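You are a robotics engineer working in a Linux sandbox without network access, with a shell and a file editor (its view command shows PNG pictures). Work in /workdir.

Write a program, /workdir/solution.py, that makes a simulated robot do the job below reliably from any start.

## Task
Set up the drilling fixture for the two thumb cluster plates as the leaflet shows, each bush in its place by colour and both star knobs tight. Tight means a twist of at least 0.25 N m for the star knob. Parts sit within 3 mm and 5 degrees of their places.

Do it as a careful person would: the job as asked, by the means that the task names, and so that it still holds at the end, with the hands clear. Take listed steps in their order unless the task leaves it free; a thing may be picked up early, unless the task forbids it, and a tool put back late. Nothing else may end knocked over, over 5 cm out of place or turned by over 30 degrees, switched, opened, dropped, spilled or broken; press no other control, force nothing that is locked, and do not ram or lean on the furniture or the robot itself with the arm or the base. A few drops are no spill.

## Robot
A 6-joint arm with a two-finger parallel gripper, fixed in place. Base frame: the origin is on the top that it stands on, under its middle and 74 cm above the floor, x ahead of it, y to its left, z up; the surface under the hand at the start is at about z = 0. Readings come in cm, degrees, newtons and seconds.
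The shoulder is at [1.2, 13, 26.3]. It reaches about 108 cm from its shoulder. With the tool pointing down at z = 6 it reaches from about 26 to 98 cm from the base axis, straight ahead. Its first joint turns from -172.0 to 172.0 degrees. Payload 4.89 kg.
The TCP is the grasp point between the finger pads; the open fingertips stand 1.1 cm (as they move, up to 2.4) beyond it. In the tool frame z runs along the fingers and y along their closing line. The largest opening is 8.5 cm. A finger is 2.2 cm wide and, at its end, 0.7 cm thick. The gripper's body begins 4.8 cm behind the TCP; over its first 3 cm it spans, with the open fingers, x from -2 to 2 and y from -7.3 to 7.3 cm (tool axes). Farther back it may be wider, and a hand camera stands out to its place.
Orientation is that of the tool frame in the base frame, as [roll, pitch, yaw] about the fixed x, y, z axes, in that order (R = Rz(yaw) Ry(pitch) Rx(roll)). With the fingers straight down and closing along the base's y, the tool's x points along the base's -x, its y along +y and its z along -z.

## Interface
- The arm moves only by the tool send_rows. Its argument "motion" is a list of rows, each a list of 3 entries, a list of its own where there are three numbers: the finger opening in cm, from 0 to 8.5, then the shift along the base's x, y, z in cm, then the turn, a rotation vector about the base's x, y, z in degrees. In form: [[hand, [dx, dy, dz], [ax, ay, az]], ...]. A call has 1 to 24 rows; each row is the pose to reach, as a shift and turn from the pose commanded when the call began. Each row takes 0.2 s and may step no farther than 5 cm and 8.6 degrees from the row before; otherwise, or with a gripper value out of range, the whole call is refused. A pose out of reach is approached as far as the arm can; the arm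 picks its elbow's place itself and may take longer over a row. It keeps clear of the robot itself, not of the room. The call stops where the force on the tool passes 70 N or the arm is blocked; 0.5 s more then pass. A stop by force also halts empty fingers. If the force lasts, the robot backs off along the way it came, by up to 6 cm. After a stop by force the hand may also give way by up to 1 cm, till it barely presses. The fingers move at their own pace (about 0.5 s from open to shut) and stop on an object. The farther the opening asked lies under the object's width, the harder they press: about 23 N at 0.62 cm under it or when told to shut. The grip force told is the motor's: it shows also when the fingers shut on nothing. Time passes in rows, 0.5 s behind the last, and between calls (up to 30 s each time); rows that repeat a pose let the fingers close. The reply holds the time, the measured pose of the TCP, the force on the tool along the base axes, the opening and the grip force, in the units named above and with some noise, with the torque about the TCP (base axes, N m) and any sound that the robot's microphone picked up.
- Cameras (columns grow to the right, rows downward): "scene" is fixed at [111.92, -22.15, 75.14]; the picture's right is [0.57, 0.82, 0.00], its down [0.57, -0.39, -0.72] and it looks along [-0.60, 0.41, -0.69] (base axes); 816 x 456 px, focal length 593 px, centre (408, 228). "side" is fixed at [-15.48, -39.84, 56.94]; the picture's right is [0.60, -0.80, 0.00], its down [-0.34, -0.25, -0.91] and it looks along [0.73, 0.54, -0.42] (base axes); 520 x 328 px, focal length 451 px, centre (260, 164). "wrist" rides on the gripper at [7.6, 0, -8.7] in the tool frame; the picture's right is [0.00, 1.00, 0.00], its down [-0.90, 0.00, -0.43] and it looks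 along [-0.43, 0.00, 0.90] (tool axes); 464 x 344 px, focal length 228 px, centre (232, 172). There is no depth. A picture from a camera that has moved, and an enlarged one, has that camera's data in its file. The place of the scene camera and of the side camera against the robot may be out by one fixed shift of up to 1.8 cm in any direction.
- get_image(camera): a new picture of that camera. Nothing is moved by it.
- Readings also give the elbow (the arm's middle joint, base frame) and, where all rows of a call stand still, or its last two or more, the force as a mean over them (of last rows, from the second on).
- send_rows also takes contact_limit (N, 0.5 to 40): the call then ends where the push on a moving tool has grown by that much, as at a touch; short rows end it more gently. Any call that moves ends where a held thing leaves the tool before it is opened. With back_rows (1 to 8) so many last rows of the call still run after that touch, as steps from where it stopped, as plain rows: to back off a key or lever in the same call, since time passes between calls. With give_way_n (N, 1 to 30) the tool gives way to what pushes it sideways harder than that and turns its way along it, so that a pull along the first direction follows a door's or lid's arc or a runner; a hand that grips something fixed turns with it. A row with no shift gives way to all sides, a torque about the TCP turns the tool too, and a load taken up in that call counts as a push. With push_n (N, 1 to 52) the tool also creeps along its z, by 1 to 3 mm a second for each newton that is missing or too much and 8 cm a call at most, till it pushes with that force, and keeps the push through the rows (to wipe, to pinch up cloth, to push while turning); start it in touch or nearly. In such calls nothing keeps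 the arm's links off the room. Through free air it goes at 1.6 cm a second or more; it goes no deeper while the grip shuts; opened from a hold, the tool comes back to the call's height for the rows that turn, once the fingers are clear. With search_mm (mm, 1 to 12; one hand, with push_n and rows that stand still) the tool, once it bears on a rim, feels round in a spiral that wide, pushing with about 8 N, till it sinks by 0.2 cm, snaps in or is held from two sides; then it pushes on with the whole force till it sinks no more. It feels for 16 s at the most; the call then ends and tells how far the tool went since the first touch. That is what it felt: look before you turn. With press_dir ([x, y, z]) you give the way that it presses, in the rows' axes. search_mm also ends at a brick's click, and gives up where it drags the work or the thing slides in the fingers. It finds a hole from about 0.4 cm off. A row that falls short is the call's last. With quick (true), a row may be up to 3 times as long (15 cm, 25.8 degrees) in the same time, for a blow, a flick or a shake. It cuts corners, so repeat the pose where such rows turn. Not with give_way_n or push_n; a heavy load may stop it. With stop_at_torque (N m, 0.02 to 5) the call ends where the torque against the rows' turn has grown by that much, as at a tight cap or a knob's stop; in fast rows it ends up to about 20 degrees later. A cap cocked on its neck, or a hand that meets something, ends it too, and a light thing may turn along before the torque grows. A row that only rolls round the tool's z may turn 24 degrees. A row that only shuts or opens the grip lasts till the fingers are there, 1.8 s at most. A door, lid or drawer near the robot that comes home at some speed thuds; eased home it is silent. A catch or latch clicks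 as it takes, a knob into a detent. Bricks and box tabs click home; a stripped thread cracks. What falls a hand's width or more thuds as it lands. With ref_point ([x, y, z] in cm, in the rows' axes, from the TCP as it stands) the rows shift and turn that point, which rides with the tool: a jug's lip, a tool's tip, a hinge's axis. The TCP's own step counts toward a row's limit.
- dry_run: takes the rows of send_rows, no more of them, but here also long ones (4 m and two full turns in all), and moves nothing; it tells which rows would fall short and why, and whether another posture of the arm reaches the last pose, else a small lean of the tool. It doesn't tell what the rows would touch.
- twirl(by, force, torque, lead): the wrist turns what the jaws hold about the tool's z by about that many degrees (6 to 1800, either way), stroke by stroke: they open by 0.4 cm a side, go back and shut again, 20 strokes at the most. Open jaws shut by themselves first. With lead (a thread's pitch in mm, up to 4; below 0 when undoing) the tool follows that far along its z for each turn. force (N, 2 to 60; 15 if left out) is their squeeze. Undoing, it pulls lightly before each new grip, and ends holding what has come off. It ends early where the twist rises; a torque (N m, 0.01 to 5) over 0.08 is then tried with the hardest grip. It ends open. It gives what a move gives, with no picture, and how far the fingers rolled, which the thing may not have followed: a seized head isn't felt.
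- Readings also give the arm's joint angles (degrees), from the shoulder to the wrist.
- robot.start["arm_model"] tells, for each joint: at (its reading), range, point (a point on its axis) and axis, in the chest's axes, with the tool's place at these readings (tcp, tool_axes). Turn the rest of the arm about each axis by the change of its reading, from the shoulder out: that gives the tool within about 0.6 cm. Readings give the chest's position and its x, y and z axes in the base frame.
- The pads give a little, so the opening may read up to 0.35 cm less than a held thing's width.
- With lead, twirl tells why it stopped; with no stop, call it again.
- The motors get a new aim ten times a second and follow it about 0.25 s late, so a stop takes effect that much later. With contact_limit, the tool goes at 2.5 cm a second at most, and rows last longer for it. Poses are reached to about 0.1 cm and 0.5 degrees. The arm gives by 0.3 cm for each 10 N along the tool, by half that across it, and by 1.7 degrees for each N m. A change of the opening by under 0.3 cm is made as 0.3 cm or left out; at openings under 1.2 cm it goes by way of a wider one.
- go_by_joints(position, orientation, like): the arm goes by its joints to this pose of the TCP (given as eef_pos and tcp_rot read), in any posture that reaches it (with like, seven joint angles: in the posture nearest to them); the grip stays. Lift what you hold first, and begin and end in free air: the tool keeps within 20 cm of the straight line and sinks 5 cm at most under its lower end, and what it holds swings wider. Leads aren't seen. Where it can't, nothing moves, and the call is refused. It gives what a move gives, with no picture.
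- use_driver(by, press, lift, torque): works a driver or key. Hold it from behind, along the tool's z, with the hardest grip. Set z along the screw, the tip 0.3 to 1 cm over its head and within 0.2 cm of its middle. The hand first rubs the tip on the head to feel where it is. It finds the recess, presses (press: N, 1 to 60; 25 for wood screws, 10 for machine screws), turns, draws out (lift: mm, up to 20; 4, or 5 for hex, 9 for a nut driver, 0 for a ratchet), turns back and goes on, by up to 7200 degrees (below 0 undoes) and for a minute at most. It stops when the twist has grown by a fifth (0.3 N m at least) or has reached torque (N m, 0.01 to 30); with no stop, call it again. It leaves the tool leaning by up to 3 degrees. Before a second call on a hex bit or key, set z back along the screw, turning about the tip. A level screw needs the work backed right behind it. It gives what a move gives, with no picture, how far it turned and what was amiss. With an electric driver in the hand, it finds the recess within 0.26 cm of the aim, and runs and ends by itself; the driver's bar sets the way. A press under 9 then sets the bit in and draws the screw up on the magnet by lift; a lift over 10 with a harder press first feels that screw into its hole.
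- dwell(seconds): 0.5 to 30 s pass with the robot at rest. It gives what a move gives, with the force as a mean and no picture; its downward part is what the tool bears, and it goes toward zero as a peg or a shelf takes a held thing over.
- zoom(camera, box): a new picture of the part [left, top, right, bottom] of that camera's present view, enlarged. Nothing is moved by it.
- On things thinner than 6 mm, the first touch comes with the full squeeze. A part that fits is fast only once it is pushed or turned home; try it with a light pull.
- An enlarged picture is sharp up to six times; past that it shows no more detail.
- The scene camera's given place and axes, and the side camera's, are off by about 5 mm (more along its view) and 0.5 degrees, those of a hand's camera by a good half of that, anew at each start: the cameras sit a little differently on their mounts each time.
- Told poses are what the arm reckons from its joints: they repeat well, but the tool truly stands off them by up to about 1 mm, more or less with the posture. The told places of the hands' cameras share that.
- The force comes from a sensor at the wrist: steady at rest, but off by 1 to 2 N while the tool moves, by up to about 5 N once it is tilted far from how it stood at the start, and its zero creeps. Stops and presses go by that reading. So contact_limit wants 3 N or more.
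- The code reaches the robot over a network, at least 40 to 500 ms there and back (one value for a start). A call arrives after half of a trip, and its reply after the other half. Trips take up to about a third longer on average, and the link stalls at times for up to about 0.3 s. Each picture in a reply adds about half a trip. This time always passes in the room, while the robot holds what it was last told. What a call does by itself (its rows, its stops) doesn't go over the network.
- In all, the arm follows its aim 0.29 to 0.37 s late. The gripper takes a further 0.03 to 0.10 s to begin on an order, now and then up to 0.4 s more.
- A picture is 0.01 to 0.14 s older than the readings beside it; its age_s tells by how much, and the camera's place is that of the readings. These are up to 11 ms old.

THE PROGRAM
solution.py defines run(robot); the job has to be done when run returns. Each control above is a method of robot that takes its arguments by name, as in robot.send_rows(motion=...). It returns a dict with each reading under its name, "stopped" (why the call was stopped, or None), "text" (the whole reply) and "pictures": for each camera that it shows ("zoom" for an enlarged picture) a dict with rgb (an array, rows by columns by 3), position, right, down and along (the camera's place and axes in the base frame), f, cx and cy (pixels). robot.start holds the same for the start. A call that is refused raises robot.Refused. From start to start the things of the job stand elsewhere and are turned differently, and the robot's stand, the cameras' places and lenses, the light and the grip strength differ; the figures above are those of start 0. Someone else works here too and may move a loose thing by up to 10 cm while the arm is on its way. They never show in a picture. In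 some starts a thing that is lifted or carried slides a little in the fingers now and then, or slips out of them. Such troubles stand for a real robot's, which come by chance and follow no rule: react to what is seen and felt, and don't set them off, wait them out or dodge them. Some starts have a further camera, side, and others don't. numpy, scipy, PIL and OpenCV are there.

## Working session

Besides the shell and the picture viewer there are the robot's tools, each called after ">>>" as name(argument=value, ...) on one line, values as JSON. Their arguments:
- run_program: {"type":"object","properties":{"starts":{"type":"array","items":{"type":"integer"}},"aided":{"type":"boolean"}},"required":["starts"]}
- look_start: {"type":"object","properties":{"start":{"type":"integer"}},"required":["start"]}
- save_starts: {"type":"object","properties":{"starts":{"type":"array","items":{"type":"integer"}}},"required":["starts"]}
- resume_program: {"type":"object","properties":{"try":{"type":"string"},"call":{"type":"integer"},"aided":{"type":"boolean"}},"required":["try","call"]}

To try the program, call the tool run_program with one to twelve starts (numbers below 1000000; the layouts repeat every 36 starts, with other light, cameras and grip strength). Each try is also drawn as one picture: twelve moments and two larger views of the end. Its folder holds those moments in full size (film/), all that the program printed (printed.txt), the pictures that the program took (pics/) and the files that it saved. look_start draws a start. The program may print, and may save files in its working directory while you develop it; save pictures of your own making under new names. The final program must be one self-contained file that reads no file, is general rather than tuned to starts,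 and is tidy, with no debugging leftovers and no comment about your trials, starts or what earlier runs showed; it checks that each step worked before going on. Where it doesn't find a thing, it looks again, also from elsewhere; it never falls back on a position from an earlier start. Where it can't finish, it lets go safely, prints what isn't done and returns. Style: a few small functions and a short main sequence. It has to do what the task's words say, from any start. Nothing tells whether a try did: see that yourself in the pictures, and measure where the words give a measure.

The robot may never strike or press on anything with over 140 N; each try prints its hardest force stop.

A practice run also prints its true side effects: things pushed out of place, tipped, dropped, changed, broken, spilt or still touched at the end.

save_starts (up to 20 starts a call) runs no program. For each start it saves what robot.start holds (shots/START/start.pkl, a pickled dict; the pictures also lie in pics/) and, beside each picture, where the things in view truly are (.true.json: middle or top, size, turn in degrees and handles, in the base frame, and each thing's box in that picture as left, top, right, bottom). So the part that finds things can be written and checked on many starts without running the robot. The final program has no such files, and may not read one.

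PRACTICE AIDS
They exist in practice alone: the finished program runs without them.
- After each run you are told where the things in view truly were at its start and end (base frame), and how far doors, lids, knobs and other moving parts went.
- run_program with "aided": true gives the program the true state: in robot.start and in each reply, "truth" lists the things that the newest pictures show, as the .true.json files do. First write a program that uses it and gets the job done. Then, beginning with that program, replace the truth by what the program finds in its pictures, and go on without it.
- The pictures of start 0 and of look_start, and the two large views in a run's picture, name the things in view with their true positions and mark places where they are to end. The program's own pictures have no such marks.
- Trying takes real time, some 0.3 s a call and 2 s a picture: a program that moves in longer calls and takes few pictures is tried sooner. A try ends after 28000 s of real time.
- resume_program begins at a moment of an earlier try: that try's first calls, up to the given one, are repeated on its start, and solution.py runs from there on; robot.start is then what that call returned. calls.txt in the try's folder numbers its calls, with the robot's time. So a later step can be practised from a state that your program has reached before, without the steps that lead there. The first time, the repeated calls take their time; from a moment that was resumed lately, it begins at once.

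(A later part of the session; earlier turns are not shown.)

>>> run_program(starts=[28,1,3,10,13,15,20,25])

```text
start 28: the program ran to its end; ended at 2401 s after 1358 calls; force stops 0; side effects: dj knob1 is still touched; picture: runs/042_start28/film.png
truly, at the start (base frame, cm): backing board middle [42.9, 37.7, 0.5], turned -178.0 degrees; thumb cluster plate middle [35.2, 17.5, 1.6], turned 5.0 degrees; thumb cluster plate middle [34.2, 26.6, 1.6], turned 7.0 degrees; drill template middle [67.7, 36.3, 0.5], turned -5.0 degrees; wide drill bush middle [67.1, 9.4, 1.0], turned -126.0 degrees; narrow drill bush middle [75.0, 30.3, 1.0], turned -3.0 degrees; narrow drill bush middle [92.0, 20.3, 1.6], turned 0.0 degrees; wide drill bush middle [79.3, 8.3, 1.0], turned -46.0 degrees; locating pin middle [80.0, 24.7, 3.0], turned 0.0 degrees; clamp strap middle [94.2, 45.2, 0.5], turned -69.0 degrees; clamp washer middle [88.0, 24.7, 2.2], turned 0.0 degrees; locating pin middle [84.0, 24.7, 3.0], turned 0.0 degrees; clamp strap middle [82.9, 37.5, 0.5], turned 107.0 degrees; clamp washer middle [92.0, 24.7, 2.2], turned 0.0 degrees; star knob middle [91.1, 34.9, 1.3], turned 102.0 degrees; star knob middle [98.0, 36.4, 1.3], turned -128.0 degrees
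truly, at the end (base frame, cm): backing board middle [60.0, 23.5, 2.3], turned 1.0 degrees; thumb cluster plate middle [59.8, 23.0, 2.9], turned -4.0 degrees; thumb cluster plate middle [53.0, 30.4, 1.2], turned -2.0 degrees; drill template middle [59.9, 23.6, 3.5], turned 1.0 degrees; wide drill bush middle [56.3, 22.3, 4.1], turned -160.0 degrees; narrow drill bush middle [58.5, 24.9, 4.1], turned -45.0 degrees; narrow drill bush middle [60.7, 22.3, 4.1], turned 48.0 degrees; wide drill bush middle [62.9, 24.9, 4.1], turned -32.0 degrees; locating pin middle [54.4, 24.9, 2.8], turned 12.0 degrees; clamp strap middle [69.8, 23.5, 4.7], turned 1.0 degrees; clamp washer middle [50.2, 23.5, 5.4], turned 11.0 degrees; locating pin middle [75.6, 24.1, 1.4], turned 27.0 degrees; clamp strap middle [50.2, 23.5, 4.7], turned -1.0 degrees; clamp washer middle [69.8, 23.6, 5.4], turned 12.0 degrees; star knob middle [50.2, 23.5, 7.6], turned 4.0 degrees; star knob middle [73.3, 7.6, 4.8], turned -150.0 degrees
FAILED no locating pin was found that can be taken
FAILED no thumb cluster plate was found that can be taken
FAILED no thumb cluster plate was found that can be taken
_to(arm, bench, goal):
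           ~~~~~^^^^^^^^^^^^^^^^^^
  File "solution.py", line 1782, in g
    r = f(*a, **k); after(r, a, _tm.process_time() - t); return r
  File "solution.py", line 1298, in go_to
    arm.move(pose, 4.8 if arm.load is None else 3.5)
    ~~~~~~~~^^^^^^^^^^^^^^^^^^^^^^^^^^^^^^^^^^^^^^^^
  File "solution.py", line 202, in move
    stopped = self.glide(goal, step)
  File "solution.py", line 194, in glide
    stopped = self.send(batch, **options)
  File "solution.py", line 1847, in _snd
    arm.read(arm.robot.send_rows(motion=m))
             ~~~~~~~~~~~~~~~~~~~^^^^^^^^^^
  File "solution.py", line 1767, in g
    if _tm.time() - _T0 > _S.get('wall', 4200) or _S.get('t', 0) > _S.get('sim', 2400): raise RuntimeError('dev guard')
                                                                                        ^^^^^^^^^^^^^^^^^^^^^^^^^^^^^^^
RuntimeError: dev guard

t=2401 retries=16 hunts=39 rss=329MB

start 1: the program ran to its end; ended at 1476 s after 1001 calls; force stops 0; side effects: none; picture: runs/042_start1/film.png
truly, at the start (base frame, cm): backing board middle [55.7, -13.5, 0.5], turned -41.0 degrees; thumb cluster plate middle [32.9, -4.2, 1.6], turned -29.0 degrees; thumb cluster plate middle [37.2, 3.9, 1.6], turned -27.0 degrees; drill template middle [38.8, -32.7, 0.5], turned -50.0 degrees; wide drill bush middle [47.8, -42.2, 1.0], turned -91.0 degrees; narrow drill bush middle [52.8, -40.9, 1.0], turned -124.0 degrees; narrow drill bush middle [65.6, -57.4, 1.0], turned -62.0 degrees; wide drill bush middle [54.0, -57.5, 1.0], turned -67.0 degrees; locating pin middle [68.2, -39.1, 3.0], turned -47.0 degrees; clamp strap middle [76.4, -34.3, 0.5], turned -27.0 degrees; clamp washer middle [73.7, -44.9, 2.2], turned -47.0 degrees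; locating pin middle [70.9, -42.0, 3.0], turned -47.0 degrees; clamp strap middle [67.9, -26.6, 0.5], turned -24.0 degrees; clamp washer middle [76.4, -47.8, 2.2], turned -47.0 degrees; star knob middle [79.8, -41.3, 1.3], turned 142.0 degrees; star knob middle [87.8, -39.1, 1.3], turned -42.0 degrees
truly, at the end (base frame, cm): backing board middle [52.0, -25.8, 2.3], turned -45.0 degrees; thumb cluster plate middle [51.9, -25.8, 2.9], turned -45.0 degrees; thumb cluster plate middle [52.2, -25.5, 3.2], turned -46.0 degrees; drill template middle [51.9, -26.0, 3.8], turned -48.0 degrees; wide drill bush middle [48.6, -24.2, 4.4], turned -95.0 degrees; narrow drill bush middle [52.0, -24.1, 4.4], turned 167.0 degrees; narrow drill bush middle [51.5, -27.4, 4.4], turned -137.0 degrees; wide drill bush middle [54.9, -27.3, 4.4], turned -67.0 degrees; locating pin middle [66.5, -42.5, 1.7], turned 37.0 degrees; clamp strap middle [58.9, -32.7, 4.8], turned -46.0 degrees; clamp washer middle [45.0, -18.9, 5.5], turned -46.0 degrees; locating pin middle [62.5, -38.2, 0.5], turned -173.0 degrees; clamp strap middle [45.0, -18.9, 4.8], turned -46.0 degrees; clamp washer middle [58.8, -32.7, 5.5], turned -46.0 degrees; star knob middle [45.0, -18.9, 7.6], turned 35.0 degrees; star knob middle [58.9, -32.7, 7.6], turned -145.0 degrees
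FAILED no locating pin was found that can be taken
FAILED no locating pin was found that can be taken
t=1476 retries=18 hunts=21 rss=323MB

start 3: the program ran to its end; ended at 1511 s after 972 calls; force stops 0; side effects: dj washer0 on the floor; picture: runs/042_start3/film.png
truly, at the start (base frame, cm): backing board middle [47.1, 35.8, 0.5], turned 9.0 degrees; thumb cluster plate middle [27.1, 16.5, 1.6], turned 26.0 degrees; thumb cluster plate middle [22.8, 24.6, 1.6], turned 28.0 degrees; drill template middle [66.5, 35.4, 0.5], turned 13.0 degrees; wide drill bush middle [63.3, 3.2, 1.0], turned 157.0 degrees; narrow drill bush middle [70.5, 26.9, 1.0], turned 42.0 degrees; narrow drill bush middle [78.1, 6.1, 1.0], turned -171.0 degrees; wide drill bush middle [73.0, 1.9, 1.0], turned -119.0 degrees; locating pin middle [76.4, 25.6, 3.0], turned 4.0 degrees; clamp strap middle [63.5, 15.1, 0.5], turned -4.0 degrees; clamp washer middle [84.4, 26.1, 2.2], turned 4.0 degrees; locating pin middle [80.4, 25.8, 3.0], turned 4.0 degrees; clamp strap middle [80.1, 37.3, 0.5], turned -67.0 degrees; clamp washer middle [88.4, 26.3, 2.2], turned 4.0 degrees; star knob middle [84.7, 45.9, 1.3], turned 66.0 degrees; star knob middle [75.8, 46.0, 1.3], turned 18.0 degrees
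truly, at the end (base frame, cm): backing board middle [55.0, 23.5, 2.3], turned 0.0 degrees; thumb cluster plate middle [55.0, 23.5, 2.9], turned 0.0 degrees; thumb cluster plate middle [55.0, 23.5, 3.2], turned 0.0 degrees; drill template middle [55.0, 23.5, 3.8], turned 0.0 degrees; wide drill bush middle [51.5, 22.2, 4.4], turned 145.0 degrees; narrow drill bush middle [53.6, 24.8, 4.4], turned 58.0 degrees; narrow drill bush middle [55.9, 22.2, 4.4], turned -75.0 degrees; wide drill bush middle [58.0, 24.8, 4.4], turned -133.0 degrees; locating pin middle [49.4, 24.9, 2.8], turned 5.0 degrees; clamp strap middle [45.3, 23.5, 4.8], turned 0.0 degrees; clamp washer middle [100.6, 30.1, -73.8], turned 5.0 degrees; locating pin middle [60.4, 22.2, 2.8], turned 12.0 degrees; clamp strap middle [64.8, 23.5, 4.8], turned 0.0 degrees; clamp washer middle [64.7, 23.5, 5.5], turned 5.0 degrees; star knob middle [64.8, 23.5, 7.6], turned -55.0 degrees; star knob middle [45.2, 23.5, 7.6], turned -85.0 degrees
FAILED the clamp washer could not be fitted
t=1511 retries=22 hunts=21 rss=316MB

start 10: the program ran to its end; ended at 1301 s after 713 calls; force stops 0; side effects: none; picture: runs/042_start10/film.png
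truly, at the start (base frame, cm): backing board middle [44.1, 14.6, 0.5], turned -140.0 degrees; thumb cluster plate middle [20.6, 22.4, 1.6], turned -13.0 degrees; thumb cluster plate middle [22.5, 31.4, 1.6], turned -11.0 degrees; drill template middle [59.8, 38.4, 0.5], turned -4.0 degrees; wide drill bush middle [72.1, 15.8, 1.0], turned -146.0 degrees; narrow drill bush middle [77.0, 14.1, 1.0], turned -19.0 degrees; narrow drill bush middle [86.4, 19.1, 1.0], turned -78.0 degrees; wide drill bush middle [82.4, 17.9, 1.0], turned 102.0 degrees; locating pin middle [70.0, 29.7, 3.0], turned 0.0 degrees; clamp strap middle [37.2, 37.8, 0.5], turned -168.0 degrees; clamp washer middle [78.0, 29.7, 2.2], turned 0.0 degrees; locating pin middle [74.0, 29.7, 3.0], turned 0.0 degrees; clamp strap middle [70.2, 51.0, 0.5], turned -30.0 degrees; clamp washer middle [82.0, 29.7, 2.2], turned 0.0 degrees; star knob middle [74.2, 37.3, 1.3], turned 29.0 degrees; star knob middle [86.0, 43.0, 1.3], turned 128.0 degrees
truly, at the end (base frame, cm): backing board middle [50.0, 28.5, 2.3], turned 0.0 degrees; thumb cluster plate middle [50.0, 28.5, 3.2], turned 0.0 degrees; thumb cluster plate middle [50.1, 28.5, 2.9], turned 0.0 degrees; drill template middle [50.0, 28.5, 3.8], turned 0.0 degrees; wide drill bush middle [46.4, 27.1, 4.4], turned -119.0 degrees; narrow drill bush middle [48.6, 29.7, 4.4], turned 63.0 degrees; narrow drill bush middle [50.8, 27.2, 4.4], turned -146.0 degrees; wide drill bush middle [53.0, 29.8, 4.4], turned 106.0 degrees; locating pin middle [44.4, 29.9, 2.8], turned -1.0 degrees; clamp strap middle [40.3, 28.4, 4.8], turned -180.0 degrees; clamp washer middle [40.3, 28.5, 5.5], turned 0.0 degrees; locating pin middle [55.4, 27.2, 2.8], turned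 -1.0 degrees; clamp strap middle [59.9, 28.5, 4.8], turned 180.0 degrees; clamp washer middle [59.8, 28.5, 5.5], turned 0.0 degrees; star knob middle [40.2, 28.5, 7.6], turned -23.0 degrees; star knob middle [59.8, 28.5, 7.6], turned 33.0 degrees
t=1301 retries=10 hunts=10 rss=298MB

start 13: the program ran to its end; ended at 1286 s after 900 calls; force stops 0; side effects: none; picture: runs/042_start13/film.png
truly, at the start (base frame, cm): backing board middle [52.0, 5.2, 0.5], turned 114.0 degrees; thumb cluster plate middle [31.2, 10.6, 1.6], turned -57.0 degrees; thumb cluster plate middle [38.8, 15.8, 1.6], turned -55.0 degrees; drill template middle [66.9, -10.7, 0.5], turned -50.0 degrees; wide drill bush middle [66.7, -30.9, 1.6], turned -45.0 degrees; narrow drill bush middle [40.8, -29.4, 1.0], turned -114.0 degrees; narrow drill bush middle [57.3, -37.0, 1.0], turned 100.0 degrees; wide drill bush middle [61.1, -42.5, 1.0], turned 130.0 degrees; locating pin middle [67.0, -24.9, 3.0], turned -45.0 degrees; clamp strap middle [50.6, -27.2, 0.5], turned -154.0 degrees; clamp washer middle [72.6, -30.6, 2.2], turned -45.0 degrees; locating pin middle [69.8, -27.8, 3.0], turned -45.0 degrees; clamp strap middle [84.1, -21.4, 0.5], turned 18.0 degrees; clamp washer middle [75.5, -33.4, 2.2], turned -45.0 degrees; star knob middle [76.9, -24.8, 1.3], turned -54.0 degrees; star knob middle [92.9, -18.7, 1.3], turned -167.0 degrees
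truly, at the end (base frame, cm): backing board middle [51.9, -11.7, 2.3], turned -45.0 degrees; thumb cluster plate middle [52.0, -11.7, 3.2], turned -45.0 degrees; thumb cluster plate middle [52.0, -11.7, 2.9], turned -45.0 degrees; drill template middle [52.0, -11.8, 3.8], turned -44.0 degrees; wide drill bush middle [48.5, -10.1, 4.4], turned -60.0 degrees; narrow drill bush middle [51.9, -9.8, 4.4], turned -90.0 degrees; narrow drill bush middle [51.8, -13.4, 4.8], turned -121.0 degrees; wide drill bush middle [55.0, -12.9, 4.4], turned 2.0 degrees; locating pin middle [49.0, -6.7, 2.8], turned -34.0 degrees; clamp strap middle [45.0, -4.8, 4.8], turned -45.0 degrees; clamp washer middle [69.8, -27.8, 1.4], turned -44.0 degrees; locating pin middle [54.9, -16.4, 2.8], turned -56.0 degrees; clamp strap middle [58.9, -18.7, 4.8], turned -45.0 degrees; clamp washer middle [45.1, -4.7, 5.5], turned -61.0 degrees; star knob middle [45.0, -4.7, 7.6], turned -161.0 degrees; star knob middle [58.9, -18.6, 7.6], turned 79.0 degrees
FAILED the clamp washer could not be fitted
t=1286 retries=23 hunts=13 rss=290MB

start 15: the program ran to its end; ended at 1415 s after 958 calls; force stops 0; side effects: none; picture: runs/042_start15/film.png
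truly, at the start (base frame, cm): backing board middle [36.3, -35.0, 0.5], turned 126.0 degrees; thumb cluster plate middle [28.7, -6.5, 1.6], turned -46.0 degrees; thumb cluster plate middle [35.2, 0.1, 1.6], turned -44.0 degrees; drill template middle [54.7, -12.3, 0.5], turned 126.0 degrees; wide drill bush middle [43.9, -44.2, 1.0], turned -120.0 degrees; narrow drill bush middle [50.5, -39.3, 1.0], turned -28.0 degrees; narrow drill bush middle [52.7, -62.3, 1.0], turned -29.0 degrees; wide drill bush middle [51.8, -51.9, 1.0], turned 11.0 degrees; locating pin middle [67.0, -39.1, 3.0], turned -45.0 degrees; clamp strap middle [65.3, -22.0, 0.5], turned -16.0 degrees; clamp washer middle [72.6, -44.7, 2.2], turned -45.0 degrees; locating pin middle [69.8, -41.9, 3.0], turned -45.0 degrees; clamp strap middle [78.3, -32.3, 0.5], turned 19.0 degrees; clamp washer middle [75.5, -47.6, 2.2], turned -45.0 degrees; star knob middle [79.9, -43.3, 1.3], turned -62.0 degrees; star knob middle [87.7, -30.7, 1.3], turned -23.0 degrees
truly, at the end (base frame, cm): backing board middle [52.0, -25.8, 2.3], turned -45.0 degrees; thumb cluster plate middle [52.0, -25.8, 2.9], turned -45.0 degrees; thumb cluster plate middle [52.0, -25.8, 3.2], turned -45.0 degrees; drill template middle [52.0, -25.9, 3.8], turned -45.0 degrees; wide drill bush middle [48.5, -24.3, 4.4], turned -121.0 degrees; narrow drill bush middle [51.9, -24.0, 4.4], turned 65.0 degrees; narrow drill bush middle [51.6, -27.4, 4.4], turned -32.0 degrees; wide drill bush middle [55.0, -27.1, 4.4], turned 120.0 degrees; locating pin middle [49.0, -20.9, 2.8], turned -34.0 degrees; clamp strap middle [45.0, -18.8, 4.8], turned -45.0 degrees; clamp washer middle [45.1, -18.9, 5.5], turned -44.0 degrees; locating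 pin middle [54.9, -30.6, 2.8], turned -56.0 degrees; clamp strap middle [58.9, -32.8, 4.8], turned -45.0 degrees; clamp washer middle [58.9, -32.8, 5.5], turned -45.0 degrees; star knob middle [77.5, -40.1, 1.3], turned -16.0 degrees; star knob middle [45.1, -18.9, 7.6], turned -84.0 degrees
FAILED the star knob could not be fitted
t=1415 retries=15 hunts=20 rss=304MB

start 20: the program ran to its end; ended at 1113 s after 630 calls; force stops 0; side effects: none; picture: runs/042_start20/film.png
truly, at the start (base frame, cm): backing board middle [52.7, 6.5, 0.5], turned -45.0 degrees; thumb cluster plate middle [32.5, 9.7, 1.6], turned -36.0 degrees; thumb cluster plate middle [37.7, 17.2, 1.6], turned -34.0 degrees; drill template middle [67.4, -8.8, 0.5], turned -46.0 degrees; wide drill bush middle [43.8, -25.8, 1.0], turned 80.0 degrees; narrow drill bush middle [74.8, -24.2, 1.0], turned 55.0 degrees; narrow drill bush middle [55.3, -35.1, 1.0], turned -1.0 degrees; wide drill bush middle [69.5, -33.7, 1.6], turned -45.0 degrees; locating pin middle [67.0, -24.9, 3.0], turned -45.0 degrees; clamp strap middle [58.1, -42.7, 0.5], turned -131.0 degrees; clamp washer middle [72.6, -30.6, 2.2], turned -45.0 degrees; locating pin middle [69.8, -27.8, 3.0], turned -45.0 degrees; clamp strap middle [79.9, -18.4, 0.5], turned -56.0 degrees; clamp washer middle [75.5, -33.4, 2.2], turned -45.0 degrees; star knob middle [81.8, -28.6, 1.3], turned 97.0 degrees; star knob middle [86.0, -22.8, 1.3], turned 147.0 degrees
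truly, at the end (base frame, cm): backing board middle [52.0, -11.7, 2.3], turned -45.0 degrees; thumb cluster plate middle [52.0, -11.7, 2.9], turned -45.0 degrees; thumb cluster plate middle [52.1, -11.6, 3.2], turned -45.0 degrees; drill template middle [52.1, -11.6, 3.8], turned -45.0 degrees; wide drill bush middle [48.6, -10.0, 4.4], turned 67.0 degrees; narrow drill bush middle [51.7, -13.1, 4.4], turned 119.0 degrees; narrow drill bush middle [52.0, -9.7, 4.4], turned 19.0 degrees; wide drill bush middle [55.1, -12.8, 4.4], turned -26.0 degrees; locating pin middle [49.0, -6.7, 2.8], turned -34.0 degrees; clamp strap middle [58.9, -18.6, 4.8], turned -45.0 degrees; clamp washer middle [45.1, -4.7, 5.5], turned -45.0 degrees; locating pin middle [54.9, -16.4, 2.8], turned -34.0 degrees; clamp strap middle [45.1, -4.7, 4.8], turned -45.0 degrees; clamp washer middle [59.0, -18.6, 5.5], turned -45.0 degrees; star knob middle [45.0, -4.7, 7.6], turned -10.0 degrees; star knob middle [58.9, -18.6, 7.6], turned 50.0 degrees
t=1113 retries=9 hunts=7 rss=289MB

start 25: the program ran to its end; ended at 1816 s after 981 calls; force stops 0; side effects: none; picture: runs/042_start25/film.png
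truly, at the start (base frame, cm): backing board middle [54.5, 1.8, 0.5], turned 128.0 degrees; thumb cluster plate middle [30.0, 9.0, 1.6], turned -73.0 degrees; thumb cluster plate middle [38.8, 11.9, 1.6], turned -71.0 degrees; drill template middle [68.6, -9.9, 0.5], turned -48.0 degrees; wide drill bush middle [40.1, -31.5, 1.0], turned 180.0 degrees; narrow drill bush middle [50.6, -27.0, 1.0], turned 23.0 degrees; narrow drill bush middle [59.7, -47.2, 1.0], turned 107.0 degrees; wide drill bush middle [69.5, -33.7, 1.6], turned -45.0 degrees; locating pin middle [67.0, -24.9, 3.0], turned -45.0 degrees; clamp strap middle [88.5, -22.0, 0.5], turned -152.0 degrees; clamp washer middle [72.6, -30.6, 2.2], turned -45.0 degrees; locating pin middle [69.8, -27.8, 3.0], turned -45.0 degrees; clamp strap middle [56.3, -40.2, 0.5], turned 21.0 degrees; clamp washer middle [75.5, -33.4, 2.2], turned -45.0 degrees; star knob middle [81.5, -36.0, 1.3], turned -123.0 degrees; star knob middle [77.5, -26.1, 1.3], turned -1.0 degrees
truly, at the end (base frame, cm): backing board middle [52.0, -11.7, 2.3], turned -45.0 degrees; thumb cluster plate middle [52.1, -11.7, 3.2], turned -45.0 degrees; thumb cluster plate middle [52.0, -11.6, 2.9], turned -45.0 degrees; drill template middle [52.1, -11.7, 3.8], turned -45.0 degrees; wide drill bush middle [48.9, -10.1, 4.8], turned -174.0 degrees; narrow drill bush middle [52.0, -9.8, 4.4], turned 53.0 degrees; narrow drill bush middle [51.7, -13.1, 4.4], turned -120.0 degrees; wide drill bush middle [55.1, -12.9, 4.4], turned -30.0 degrees; locating pin middle [49.1, -6.7, 2.8], turned -34.0 degrees; clamp strap middle [59.0, -18.6, 4.8], turned 135.0 degrees; clamp washer middle [45.0, -4.7, 5.5], turned 56.0 degrees; locating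 pin middle [54.9, -16.4, 2.8], turned -34.0 degrees; clamp strap middle [45.1, -4.7, 4.8], turned -45.0 degrees; clamp washer middle [58.9, -18.5, 5.5], turned -45.0 degrees; star knob middle [58.9, -18.6, 7.6], turned 140.0 degrees; star knob middle [62.6, -12.5, 1.3], turned -138.0 degrees
FAILED the star knob could not be fitted
t=1815 retries=19 hunts=22 rss=299MB
```

```bash
cd /workdir/runs; show(){ awk -v pat="$2" -v n="$3" '{a[NR]=$0} $0~pat && !d {for(i=NR-n;i<=NR;i++) if(i>0) print a[i]; d=1}' $1/log.txt | grep -v "fit standing\|stock" | cut -c1-210; }; echo == 3; show 042_start3 "FAILED" 75 | grep -v "lower missing" | tail -42; echo == 13;  show 042_start13 "FAILED" 75 | tail -22
```

```text
== 3
 882.3 c600      send_rows {} | heard: thud, thud [ 6.54  1.03 11.67] [ 0.2 -0.3  0. ] w 0.0 [('heard', 'thud, thud')]
 882.3 c600    DROP clamp washer [6.54 1.08 9.52]
 882.3 c600  PRINT Trying again: a move was stopped (the held thing left the tool).
 899.9 c615    HUNT clamp washer at [6.54 1.08 2.  ] cpu 1 None truth []
 909.2 c621    near [('clamp washer', [33.3, 2.8, 2.0], 1.0)]
 909.2 c622    plan clamp washer [33.35  2.85  2.  ] tilt 0 to [-9.8  0.   5.3] 0 cpu 1.2 dry 0 slant 0/0 tool [ 0.   -0.    2.18] take 0.0/3.45 leave 1.1/3.45
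 917.7 c626      fit take_hold clamp washer share 0.97 d [0.02 0.01 0.  ] rot [ 0.  0. -0.]
 929.5 c633    DROP clamp washer [10.03  1.31  9.49]
 929.5 c633  PRINT Trying again: a move was stopped (the held thing left the tool).
 947.2 c648    HUNT clamp washer at [10.03  1.31  2.  ] cpu 1 ('mid', array([70.7 , 24.87,  0.2 ]), 'fx', array([15.73,  1.31,  0.2 ]), 'tilt 0 share 0.80') truth []
 947.2 c649    plan clamp washer [15.73  1.31 -0.  ] tilt 0 to [-9.8  0.   5.3] 0 cpu 6.5 dry 0 slant 0/0 tool [0.   0.   2.54] take 1.2/3.45 leave 1.1/3.45
 960.9 c653      fit take_hold clamp washer share 0.40 d [-0.02  0.01  0.  ] rot [ 0.  0. -0.]
 960.9 c653  PRINT Trying again: the clamp washer is no longer where it was.
 980.7 c667    HUNT clamp washer at [15.73  1.31  2.  ] cpu 0 ('mid', array([70.68, 24.87,  0.2 ]), 'fx', array([15.71,  1.31,  0.2 ]), 'tilt 0 share 0.99') truth []
 980.7 c668    plan clamp washer [15.71  1.31 -0.  ] tilt 0 to [-9.8  0.   5.3] 0 cpu 6.1 dry 0 slant 0/0 tool [0.   0.   2.54] take 1.2/3.45 leave 1.1/3.45
 993.1 c672      fit take_hold clamp washer share 0.41 d [0.02 0.02 0.  ] rot [0. 0. 0.]
 993.1 c672  PRINT Trying again: the clamp washer is no longer where it was.
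1012.6 c686    HUNT clamp washer at [15.71  1.31  2.  ] cpu 1 ('mid', array([70.69, 24.88,  0.2 ]), 'fx', array([15.72,  1.32,  0.2 ]), 'tilt 0 share 1.00') truth []
1012.6 c687    plan clamp washer [15.72  1.32 -0.  ] tilt 0 to [-9.8  0.   5.3] 0 cpu 6.3 dry 0 slant 0/0 tool [-0.    0.    2.54] take 1.2/3.45 leave 1.1/3.45
1024.9 c691      fit take_hold clamp washer share 0.39 d [-0.01 -0.02  0.  ] rot [0. 0. 0.]
1024.9 c691  PRINT Trying again: the clamp washer is no longer where it was.
1044.1 c705    HUNT clamp washer at [15.72  1.32  2.  ] cpu 0 ('mid', array([70.69, 24.87,  0.2 ]), 'fx', array([15.71,  1.31,  0.2 ]), 'tilt 0 share 1.00') truth []
1044.1 c706    plan clamp washer [15.71  1.31 -0.  ] tilt 0 to [-9.8  0.   5.3] 0 cpu 5.4 dry 0 slant 0/0 tool [-0.    0.    2.54] take 1.2/3.45 leave 1.1/3.45
1055.3 c710      fit take_hold clamp washer share 0.36 d [0.02 0.01 0.  ] rot [ 0.  0. -0.]
1055.3 c710  PRINT Trying again: the clamp washer is no longer where it was.
1074.5 c724    HUNT clamp washer at [15.71  1.31  2.  ] cpu 1 ('mid', array([70.69, 24.87,  0.2 ]), 'fx', array([15.71,  1.32,  0.2 ]), 'tilt 0 share 0.98') truth []
1074.5 c725    plan clamp washer [15.71  1.32 -0.  ] tilt 0 to [-9.8  0.   5.3] 0 cpu 6.2 dry 0 slant 0/0 tool [-0.    0.    2.54] take 1.2/3.45 leave 1.1/3.45
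1086.9 c729      fit take_hold clamp washer share 0.38 d [-0.01  0.02  0.  ] rot [0. 0. 0.]
1086.9 c729  PRINT Trying again: the clamp washer is no longer where it was.
1106.3 c743    HUNT clamp washer at [15.71  1.32  2.  ] cpu 0 ('mid', array([70.68, 24.87,  0.2 ]), 'fx', array([15.7 ,  1.31,  0.2 ]), 'tilt 0 share 0.99') truth []
1106.3 c744    plan clamp washer [15.7   1.31 -0.  ] tilt 0 to [-9.8  0.   5.3] 0 cpu 5.7 dry 0 slant 0/0 tool [ 0.   -0.    2.54] take 1.2/3.45 leave 1.1/3.45
1118.1 c748      fit take_hold clamp washer share 0.38 d [0.   0.02 0.  ] rot [ 0.  0. -0.]
1118.1 c748  PRINT Trying again: the clamp washer is no longer where it was.
1137.5 c762    HUNT clamp washer at [15.7   1.31  2.  ] cpu 0 ('mid', array([70.68, 24.87,  0.2 ]), 'fx', array([15.7 ,  1.32,  0.2 ]), 'tilt 0 share 1.00') truth []
1137.5 c763    plan clamp washer [15.7   1.32 -0.  ] tilt 0 to [-9.8  0.   5.3] 0 cpu 6.0 dry 0 slant 0/0 tool [ 0.   -0.    2.54] take 1.2/3.45 leave 1.1/3.45
1149.9 c767      fit take_hold clamp washer share 0.40 d [-0. -0.  0.] rot [0. 0. 0.]
1149.9 c767  PRINT Trying again: the clamp washer is no longer where it was.
1169.1 c781    HUNT clamp washer at [15.7   1.32  2.  ] cpu 0 ('mid', array([70.67, 24.88,  0.2 ]), 'fx', array([15.69,  1.32,  0.2 ]), 'tilt 0 share 0.98') truth []
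1169.1 c782    plan clamp washer [15.69  1.32 -0.  ] tilt 0 to [-9.8  0.   5.3] 0 cpu 5.9 dry 0 slant 0/0 tool [0.   0.   2.54] take 1.2/3.45 leave 1.1/3.45
1180.8 c786      fit take_hold clamp washer share 0.41 d [-0.01  0.    0.  ] rot [ 0.  0. -0.]
1180.8 c786  PRINT Trying again: the clamp washer is no longer where it was.
1184.1 c788  PRINT FAILED the clamp washer could not be fitted
== 13
1013.6 c724  PRINT Trying again: the clamp washer is no longer where it was.
1019.5 c731    near [('star knob', [27.0, 8.3, -0.0], 0.87), ('clamp washer', [24.0, 1.1, 2.0], 0.97)]
1019.5 c732    plan clamp washer [24.04  1.1   2.  ] tilt 0 to [9.8 0.  5.3] 0 cpu 1.2 dry 0 slant 0/0 tool [0.   0.   2.18] take 0.0/3.45 leave 1.1/3.45
1024.8 c736      fit take_hold clamp washer share 0.59 d [-0.42  0.28  0.  ] rot [ 0.  0. -0.]
1024.8 c736  PRINT Trying again: the clamp washer is no longer where it was.
1030.9 c743    near [('star knob', [27.0, 8.3, -0.0], 0.82), ('clamp washer', [24.1, 1.1, 2.0], 0.74)]
1030.9 c744    plan clamp washer [24.08  1.12  2.  ] tilt 0 to [9.8 0.  5.3] 0 cpu 1.4 dry 0 slant 0/0 tool [-0.    0.    2.18] take 0.0/3.45 leave 1.1/3.45
1036.7 c748      fit take_hold clamp washer share 0.58 d [-0.43  0.23  0.  ] rot [0. 0. 0.]
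1036.7 c748  PRINT Trying again: the clamp washer is no longer where it was.
1042.6 c755    near [('star knob', [27.0, 8.3, -0.0], 0.82), ('clamp washer', [24.1, 1.1, 2.0], 0.76)]
1042.6 c756    plan clamp washer [24.06  1.13  2.  ] tilt 0 to [9.8 0.  5.3] 0 cpu 1.3 dry 0 slant 0/0 tool [0.   0.   2.18] take 0.0/3.45 leave 1.1/3.45
1048.0 c760      fit take_hold clamp washer share 0.58 d [-0.43  0.24  0.  ] rot [ 0.  0. -0.]
1048.0 c760  PRINT Trying again: the clamp washer is no longer where it was.
1054.1 c767    near [('star knob', [27.0, 8.3, -0.0], 0.84), ('clamp washer', [24.1, 1.1, 2.0], 0.83)]
1054.1 c768    plan clamp washer [24.05  1.12  2.  ] tilt 0 to [9.8 0.  5.3] 0 cpu 1.3 dry 0 slant 0/0 tool [-0.    0.    2.18] take 0.0/3.45 leave 1.1/3.45
1059.7 c772      fit take_hold clamp washer share 0.61 d [-0.45  0.24  0.  ] rot [0. 0. 0.]
1059.7 c772  PRINT Trying again: the clamp washer is no longer where it was.
1065.8 c779    near [('star knob', [26.9, 8.3, -0.0], 0.83), ('black bush', [42.2, -2.8, 1.0], 0.66), ('clamp washer', [24.0, 1.1, 2.0], 0.93)]
1065.8 c780    plan clamp washer [24.03  1.11  2.  ] tilt 0 to [9.8 0.  5.3] 0 cpu 1.4 dry 0 slant 0/0 tool [0.   0.   2.18] take 0.0/3.45 leave 1.1/3.45
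1071.5 c784      fit take_hold clamp washer share 0.61 d [-0.39  0.22  0.  ] rot [0. 0. 0.]
1071.5 c784  PRINT Trying again: the clamp washer is no longer where it was.
1074.5 c786  PRINT FAILED the clamp washer could not be fitted
```

```bash
cd /workdir/runs; show(){ awk -v pat="$2" -v n="$3" '{a[NR]=$0} $0~pat && !d {for(i=NR-n;i<=NR;i++) if(i>0) print a[i]; d=1}' $1/log.txt | grep -v "fit standing\|stock" | cut -c1-210; }; echo == 15; show 042_start15 "FAILED" 70 | grep -v "lower missing\|fit " | tail -36; echo == 25;  show 042_start25 "FAILED" 70 | grep -v "lower missing\|fit " | tail -36
```

```text
== 15
1351.6 c928    plan star knob [27.74  6.73  2.6 ] tilt 180 to [ 11.58 -16.75   2.57] 90 cpu 0.4 dry 0 None
1351.6 c928    plan star knob [27.74  6.73  2.6 ] tilt 180 to [ 15.17 -23.5    0.  ] 0 cpu 0.2 dry 0 None
1351.6 c928    plan star knob [27.74  6.73  2.6 ] tilt 180 to [ 14.38 -24.29   0.94] 59 cpu 0.2 dry 0 None
1351.6 c928    plan star knob [27.74  6.73  2.6 ] tilt 180 to [ 14.25 -24.42   1.87] 90 cpu 0.4 dry 0 None
1351.6 c928    plan star knob [27.74  6.73  2.6 ] tilt 180 to [ 14.25 -24.42   2.57] 90 cpu 0.4 dry 0 None
1351.6 c928    plan star knob [27.74  6.73  2.6 ] tilt 180 to [  5.83 -24.83   0.  ] 0 cpu 0.2 dry 0 None
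1351.6 c928    plan star knob [27.74  6.73  2.6 ] tilt 180 to [  5.04 -25.62   0.94] 59 cpu 0.2 dry 0 None
1351.6 c928    plan star knob [27.74  6.73  2.6 ] tilt 180 to [  4.91 -25.75   1.87] 90 cpu 0.4 dry 0 None
1351.6 c928    plan star knob [27.74  6.73  2.6 ] tilt 180 to [  4.91 -25.75   2.57] 90 cpu 0.4 dry 0 None
1351.6 c928    plan star knob [27.74  6.73  2.6 ] tilt 180 to [ -3.5  -25.83   0.  ] 0 cpu 0.2 dry 0 None
1351.6 c928    plan star knob [27.74  6.73  2.6 ] tilt 180 to [ -4.29 -26.62   0.94] 59 cpu 0.2 dry 0 None
1351.6 c928    plan star knob [27.74  6.73  2.6 ] tilt 180 to [ -4.42 -26.75   1.87] 90 cpu 0.4 dry 0 None
1351.6 c928    plan star knob [27.74  6.73  2.6 ] tilt 180 to [ -4.42 -26.75   2.57] 90 cpu 0.4 dry 0 None
1351.6 c928    plan star knob [27.74  6.73  2.6 ] tilt 180 to [ 9.8 -0.   5.7] 0 cpu 0.0 dry 0 None
1375.3 c936    shove star knob True cpu 0.4
1388.3 c949    HUNT star knob at [30.83  6.49  2.  ] cpu 5 ('mid', array([ 78.13, -42.68,   1.3 ]), 'fx', array([30.39,  6.56,  1.3 ]), 'tilt 180 share 0.69') truth []
1388.3 c949    plan star knob [30.39  6.56  2.6 ] tilt 180 to [ 9.8 -0.   5.7] 0 cpu 0.0 dry 0 None
1388.3 c949    plan star knob [30.39  6.56  2.6 ] tilt 180 to [ 12.5  -15.83   0.  ] 0 cpu 0.2 dry 0 None
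1388.3 c949    plan star knob [30.39  6.56  2.6 ] tilt 180 to [ 11.71 -16.62   0.94] 59 cpu 0.2 dry 0 None
1388.3 c949    plan star knob [30.39  6.56  2.6 ] tilt 180 to [ 11.58 -16.75   1.87] 90 cpu 0.3 dry 0 None
1388.3 c949    plan star knob [30.39  6.56  2.6 ] tilt 180 to [ 11.58 -16.75   2.57] 90 cpu 0.3 dry 0 None
1388.3 c949    plan star knob [30.39  6.56  2.6 ] tilt 180 to [ 15.17 -23.5    0.  ] 0 cpu 0.2 dry 0 None
1388.3 c949    plan star knob [30.39  6.56  2.6 ] tilt 180 to [ 14.38 -24.29   0.94] 59 cpu 0.2 dry 0 None
1388.3 c949    plan star knob [30.39  6.56  2.6 ] tilt 180 to [ 14.25 -24.42   1.87] 90 cpu 0.3 dry 0 None
1388.3 c949    plan star knob [30.39  6.56  2.6 ] tilt 180 to [ 14.25 -24.42   2.57] 90 cpu 0.3 dry 0 None
1388.3 c949    plan star knob [30.39  6.56  2.6 ] tilt 180 to [  5.83 -24.83   0.  ] 0 cpu 0.2 dry 0 None
1388.3 c949    plan star knob [30.39  6.56  2.6 ] tilt 180 to [  5.04 -25.62   0.94] 59 cpu 0.2 dry 0 None
1388.3 c949    plan star knob [30.39  6.56  2.6 ] tilt 180 to [  4.91 -25.75   1.87] 90 cpu 0.3 dry 0 None
1388.3 c949    plan star knob [30.39  6.56  2.6 ] tilt 180 to [  4.91 -25.75   2.57] 90 cpu 0.3 dry 0 None
1388.3 c949    plan star knob [30.39  6.56  2.6 ] tilt 180 to [ 21.5 -28.5   0. ] 0 cpu 0.2 dry 0 None
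1388.3 c949    plan star knob [30.39  6.56  2.6 ] tilt 180 to [ 20.71 -29.29   0.94] 59 cpu 0.2 dry 0 None
1388.3 c949    plan star knob [30.39  6.56  2.6 ] tilt 180 to [ 20.58 -29.42   1.87] 90 cpu 0.3 dry 0 None
1388.3 c949    plan star knob [30.39  6.56  2.6 ] tilt 180 to [ 20.58 -29.42   2.57] 90 cpu 0.3 dry 0 None
1388.3 c949    plan star knob [30.39  6.56  2.6 ] tilt 180 to [ 9.8 -0.   5.7] 0 cpu 0.0 dry 0 None
1413.7 c957    shove star knob True cpu 0.7
1413.7 c957  PRINT FAILED the star knob could not be fitted
== 25
1520.2 c841    plan star knob [8.21 6.87 2.6 ] tilt 180 to [  1.58 -16.75   2.57] 90 cpu 0.4 dry 0 None
1520.2 c841    plan star knob [8.21 6.87 2.6 ] tilt 180 to [ 11.83 -15.83  -0.  ] 0 cpu 0.2 dry 0 None
1520.2 c841    plan star knob [8.21 6.87 2.6 ] tilt 180 to [ 11.05 -16.62   0.94] 59 cpu 0.2 dry 0 None
1520.2 c841    plan star knob [8.21 6.87 2.6 ] tilt 180 to [ 10.91 -16.75   1.87] 90 cpu 0.4 dry 0 None
1520.2 c841    plan star knob [8.21 6.87 2.6 ] tilt 180 to [ 10.91 -16.75   2.57] 90 cpu 0.4 dry 0 None
1520.2 c841    plan star knob [8.21 6.87 2.6 ] tilt 180 to [ 19.83 -16.5   -0.  ] 0 cpu 0.2 dry 0 None
1520.2 c841    plan star knob [8.21 6.87 2.6 ] tilt 180 to [ 19.05 -17.29   0.94] 59 cpu 0.2 dry 0 None
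1520.2 c841    plan star knob [8.21 6.87 2.6 ] tilt 180 to [ 18.91 -17.42   1.87] 90 cpu 0.4 dry 0 None
1520.2 c841    plan star knob [8.21 6.87 2.6 ] tilt 180 to [ 18.91 -17.42   2.57] 90 cpu 0.4 dry 0 None
1520.2 c841    plan star knob [8.21 6.87 2.6 ] tilt 180 to [  7.5  -23.17  -0.  ] 0 cpu 0.2 dry 0 None
1520.2 c841    plan star knob [8.21 6.87 2.6 ] tilt 180 to [  6.71 -23.95   0.94] 59 cpu 0.2 dry 0 None
1520.2 c841    plan star knob [8.21 6.87 2.6 ] tilt 180 to [  6.58 -24.09   1.87] 90 cpu 0.4 dry 0 None
1520.2 c841    plan star knob [8.21 6.87 2.6 ] tilt 180 to [  6.58 -24.09   2.57] 90 cpu 0.4 dry 0 None
1520.2 c841    plan star knob [8.21 6.87 2.6 ] tilt 180 to [-9.8  0.   5.7] 0 cpu 0.0 dry 0 None
1549.7 c849    shove star knob True cpu 0.4
1567.0 c862    HUNT star knob at [12.31  6.84  2.  ] cpu 5 ('mid', array([ 64.55, -14.59,   1.3 ]), 'fx', array([10.99,  6.78,  1.3 ]), 'tilt 180 share 0.61') truth []
1567.0 c862    plan star knob [10.99  6.78  2.6 ] tilt 180 to [-9.8  0.   5.7] 0 cpu 0.0 dry 0 None
1567.0 c862    plan star knob [10.99  6.78  2.6 ] tilt 180 to [  4.83 -15.83  -0.  ] 0 cpu 0.2 dry 0 None
1567.0 c862    plan star knob [10.99  6.78  2.6 ] tilt 180 to [  4.05 -16.62   0.94] 59 cpu 0.2 dry 0 None
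1567.0 c862    plan star knob [10.99  6.78  2.6 ] tilt 180 to [  3.91 -16.75   1.87] 90 cpu 0.4 dry 0 None
1567.0 c862    plan star knob [10.99  6.78  2.6 ] tilt 180 to [  3.91 -16.75   2.57] 90 cpu 0.4 dry 0 None
1567.0 c862    plan star knob [10.99  6.78  2.6 ] tilt 180 to [ 14.17 -15.83  -0.  ] 0 cpu 0.2 dry 0 None
1567.0 c862    plan star knob [10.99  6.78  2.6 ] tilt 180 to [ 13.38 -16.62   0.94] 59 cpu 0.2 dry 0 None
1567.0 c862    plan star knob [10.99  6.78  2.6 ] tilt 180 to [ 13.25 -16.75   1.87] 90 cpu 0.4 dry 0 None
1567.0 c862    plan star knob [10.99  6.78  2.6 ] tilt 180 to [ 13.25 -16.75   2.57] 90 cpu 0.4 dry 0 None
1567.0 c862    plan star knob [10.99  6.78  2.6 ] tilt 180 to [ -3.5 -16.5  -0. ] 0 cpu 0.2 dry 0 None
1567.0 c862    plan star knob [10.99  6.78  2.6 ] tilt 180 to [ -4.29 -17.29   0.94] 59 cpu 0.2 dry 0 None
1567.0 c862    plan star knob [10.99  6.78  2.6 ] tilt 180 to [ -4.42 -17.42   1.87] 90 cpu 0.4 dry 0 None
1567.0 c862    plan star knob [10.99  6.78  2.6 ] tilt 180 to [ -4.42 -17.42   2.57] 90 cpu 0.4 dry 0 None
1567.0 c862    plan star knob [10.99  6.78  2.6 ] tilt 180 to [ 22.17 -16.5   -0.  ] 0 cpu 0.2 dry 0 None
1567.0 c862    plan star knob [10.99  6.78  2.6 ] tilt 180 to [ 21.38 -17.29   0.94] 59 cpu 0.2 dry 0 None
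1567.0 c862    plan star knob [10.99  6.78  2.6 ] tilt 180 to [ 21.25 -17.42   1.87] 90 cpu 0.4 dry 0 None
1567.0 c862    plan star knob [10.99  6.78  2.6 ] tilt 180 to [ 21.25 -17.42   2.57] 90 cpu 0.4 dry 0 None
1567.0 c862    plan star knob [10.99  6.78  2.6 ] tilt 180 to [-9.8  0.   5.7] 0 cpu 0.0 dry 0 None
1597.3 c870    shove star knob True cpu 1.9
1597.3 c870  PRINT FAILED the star knob could not be fitted
```

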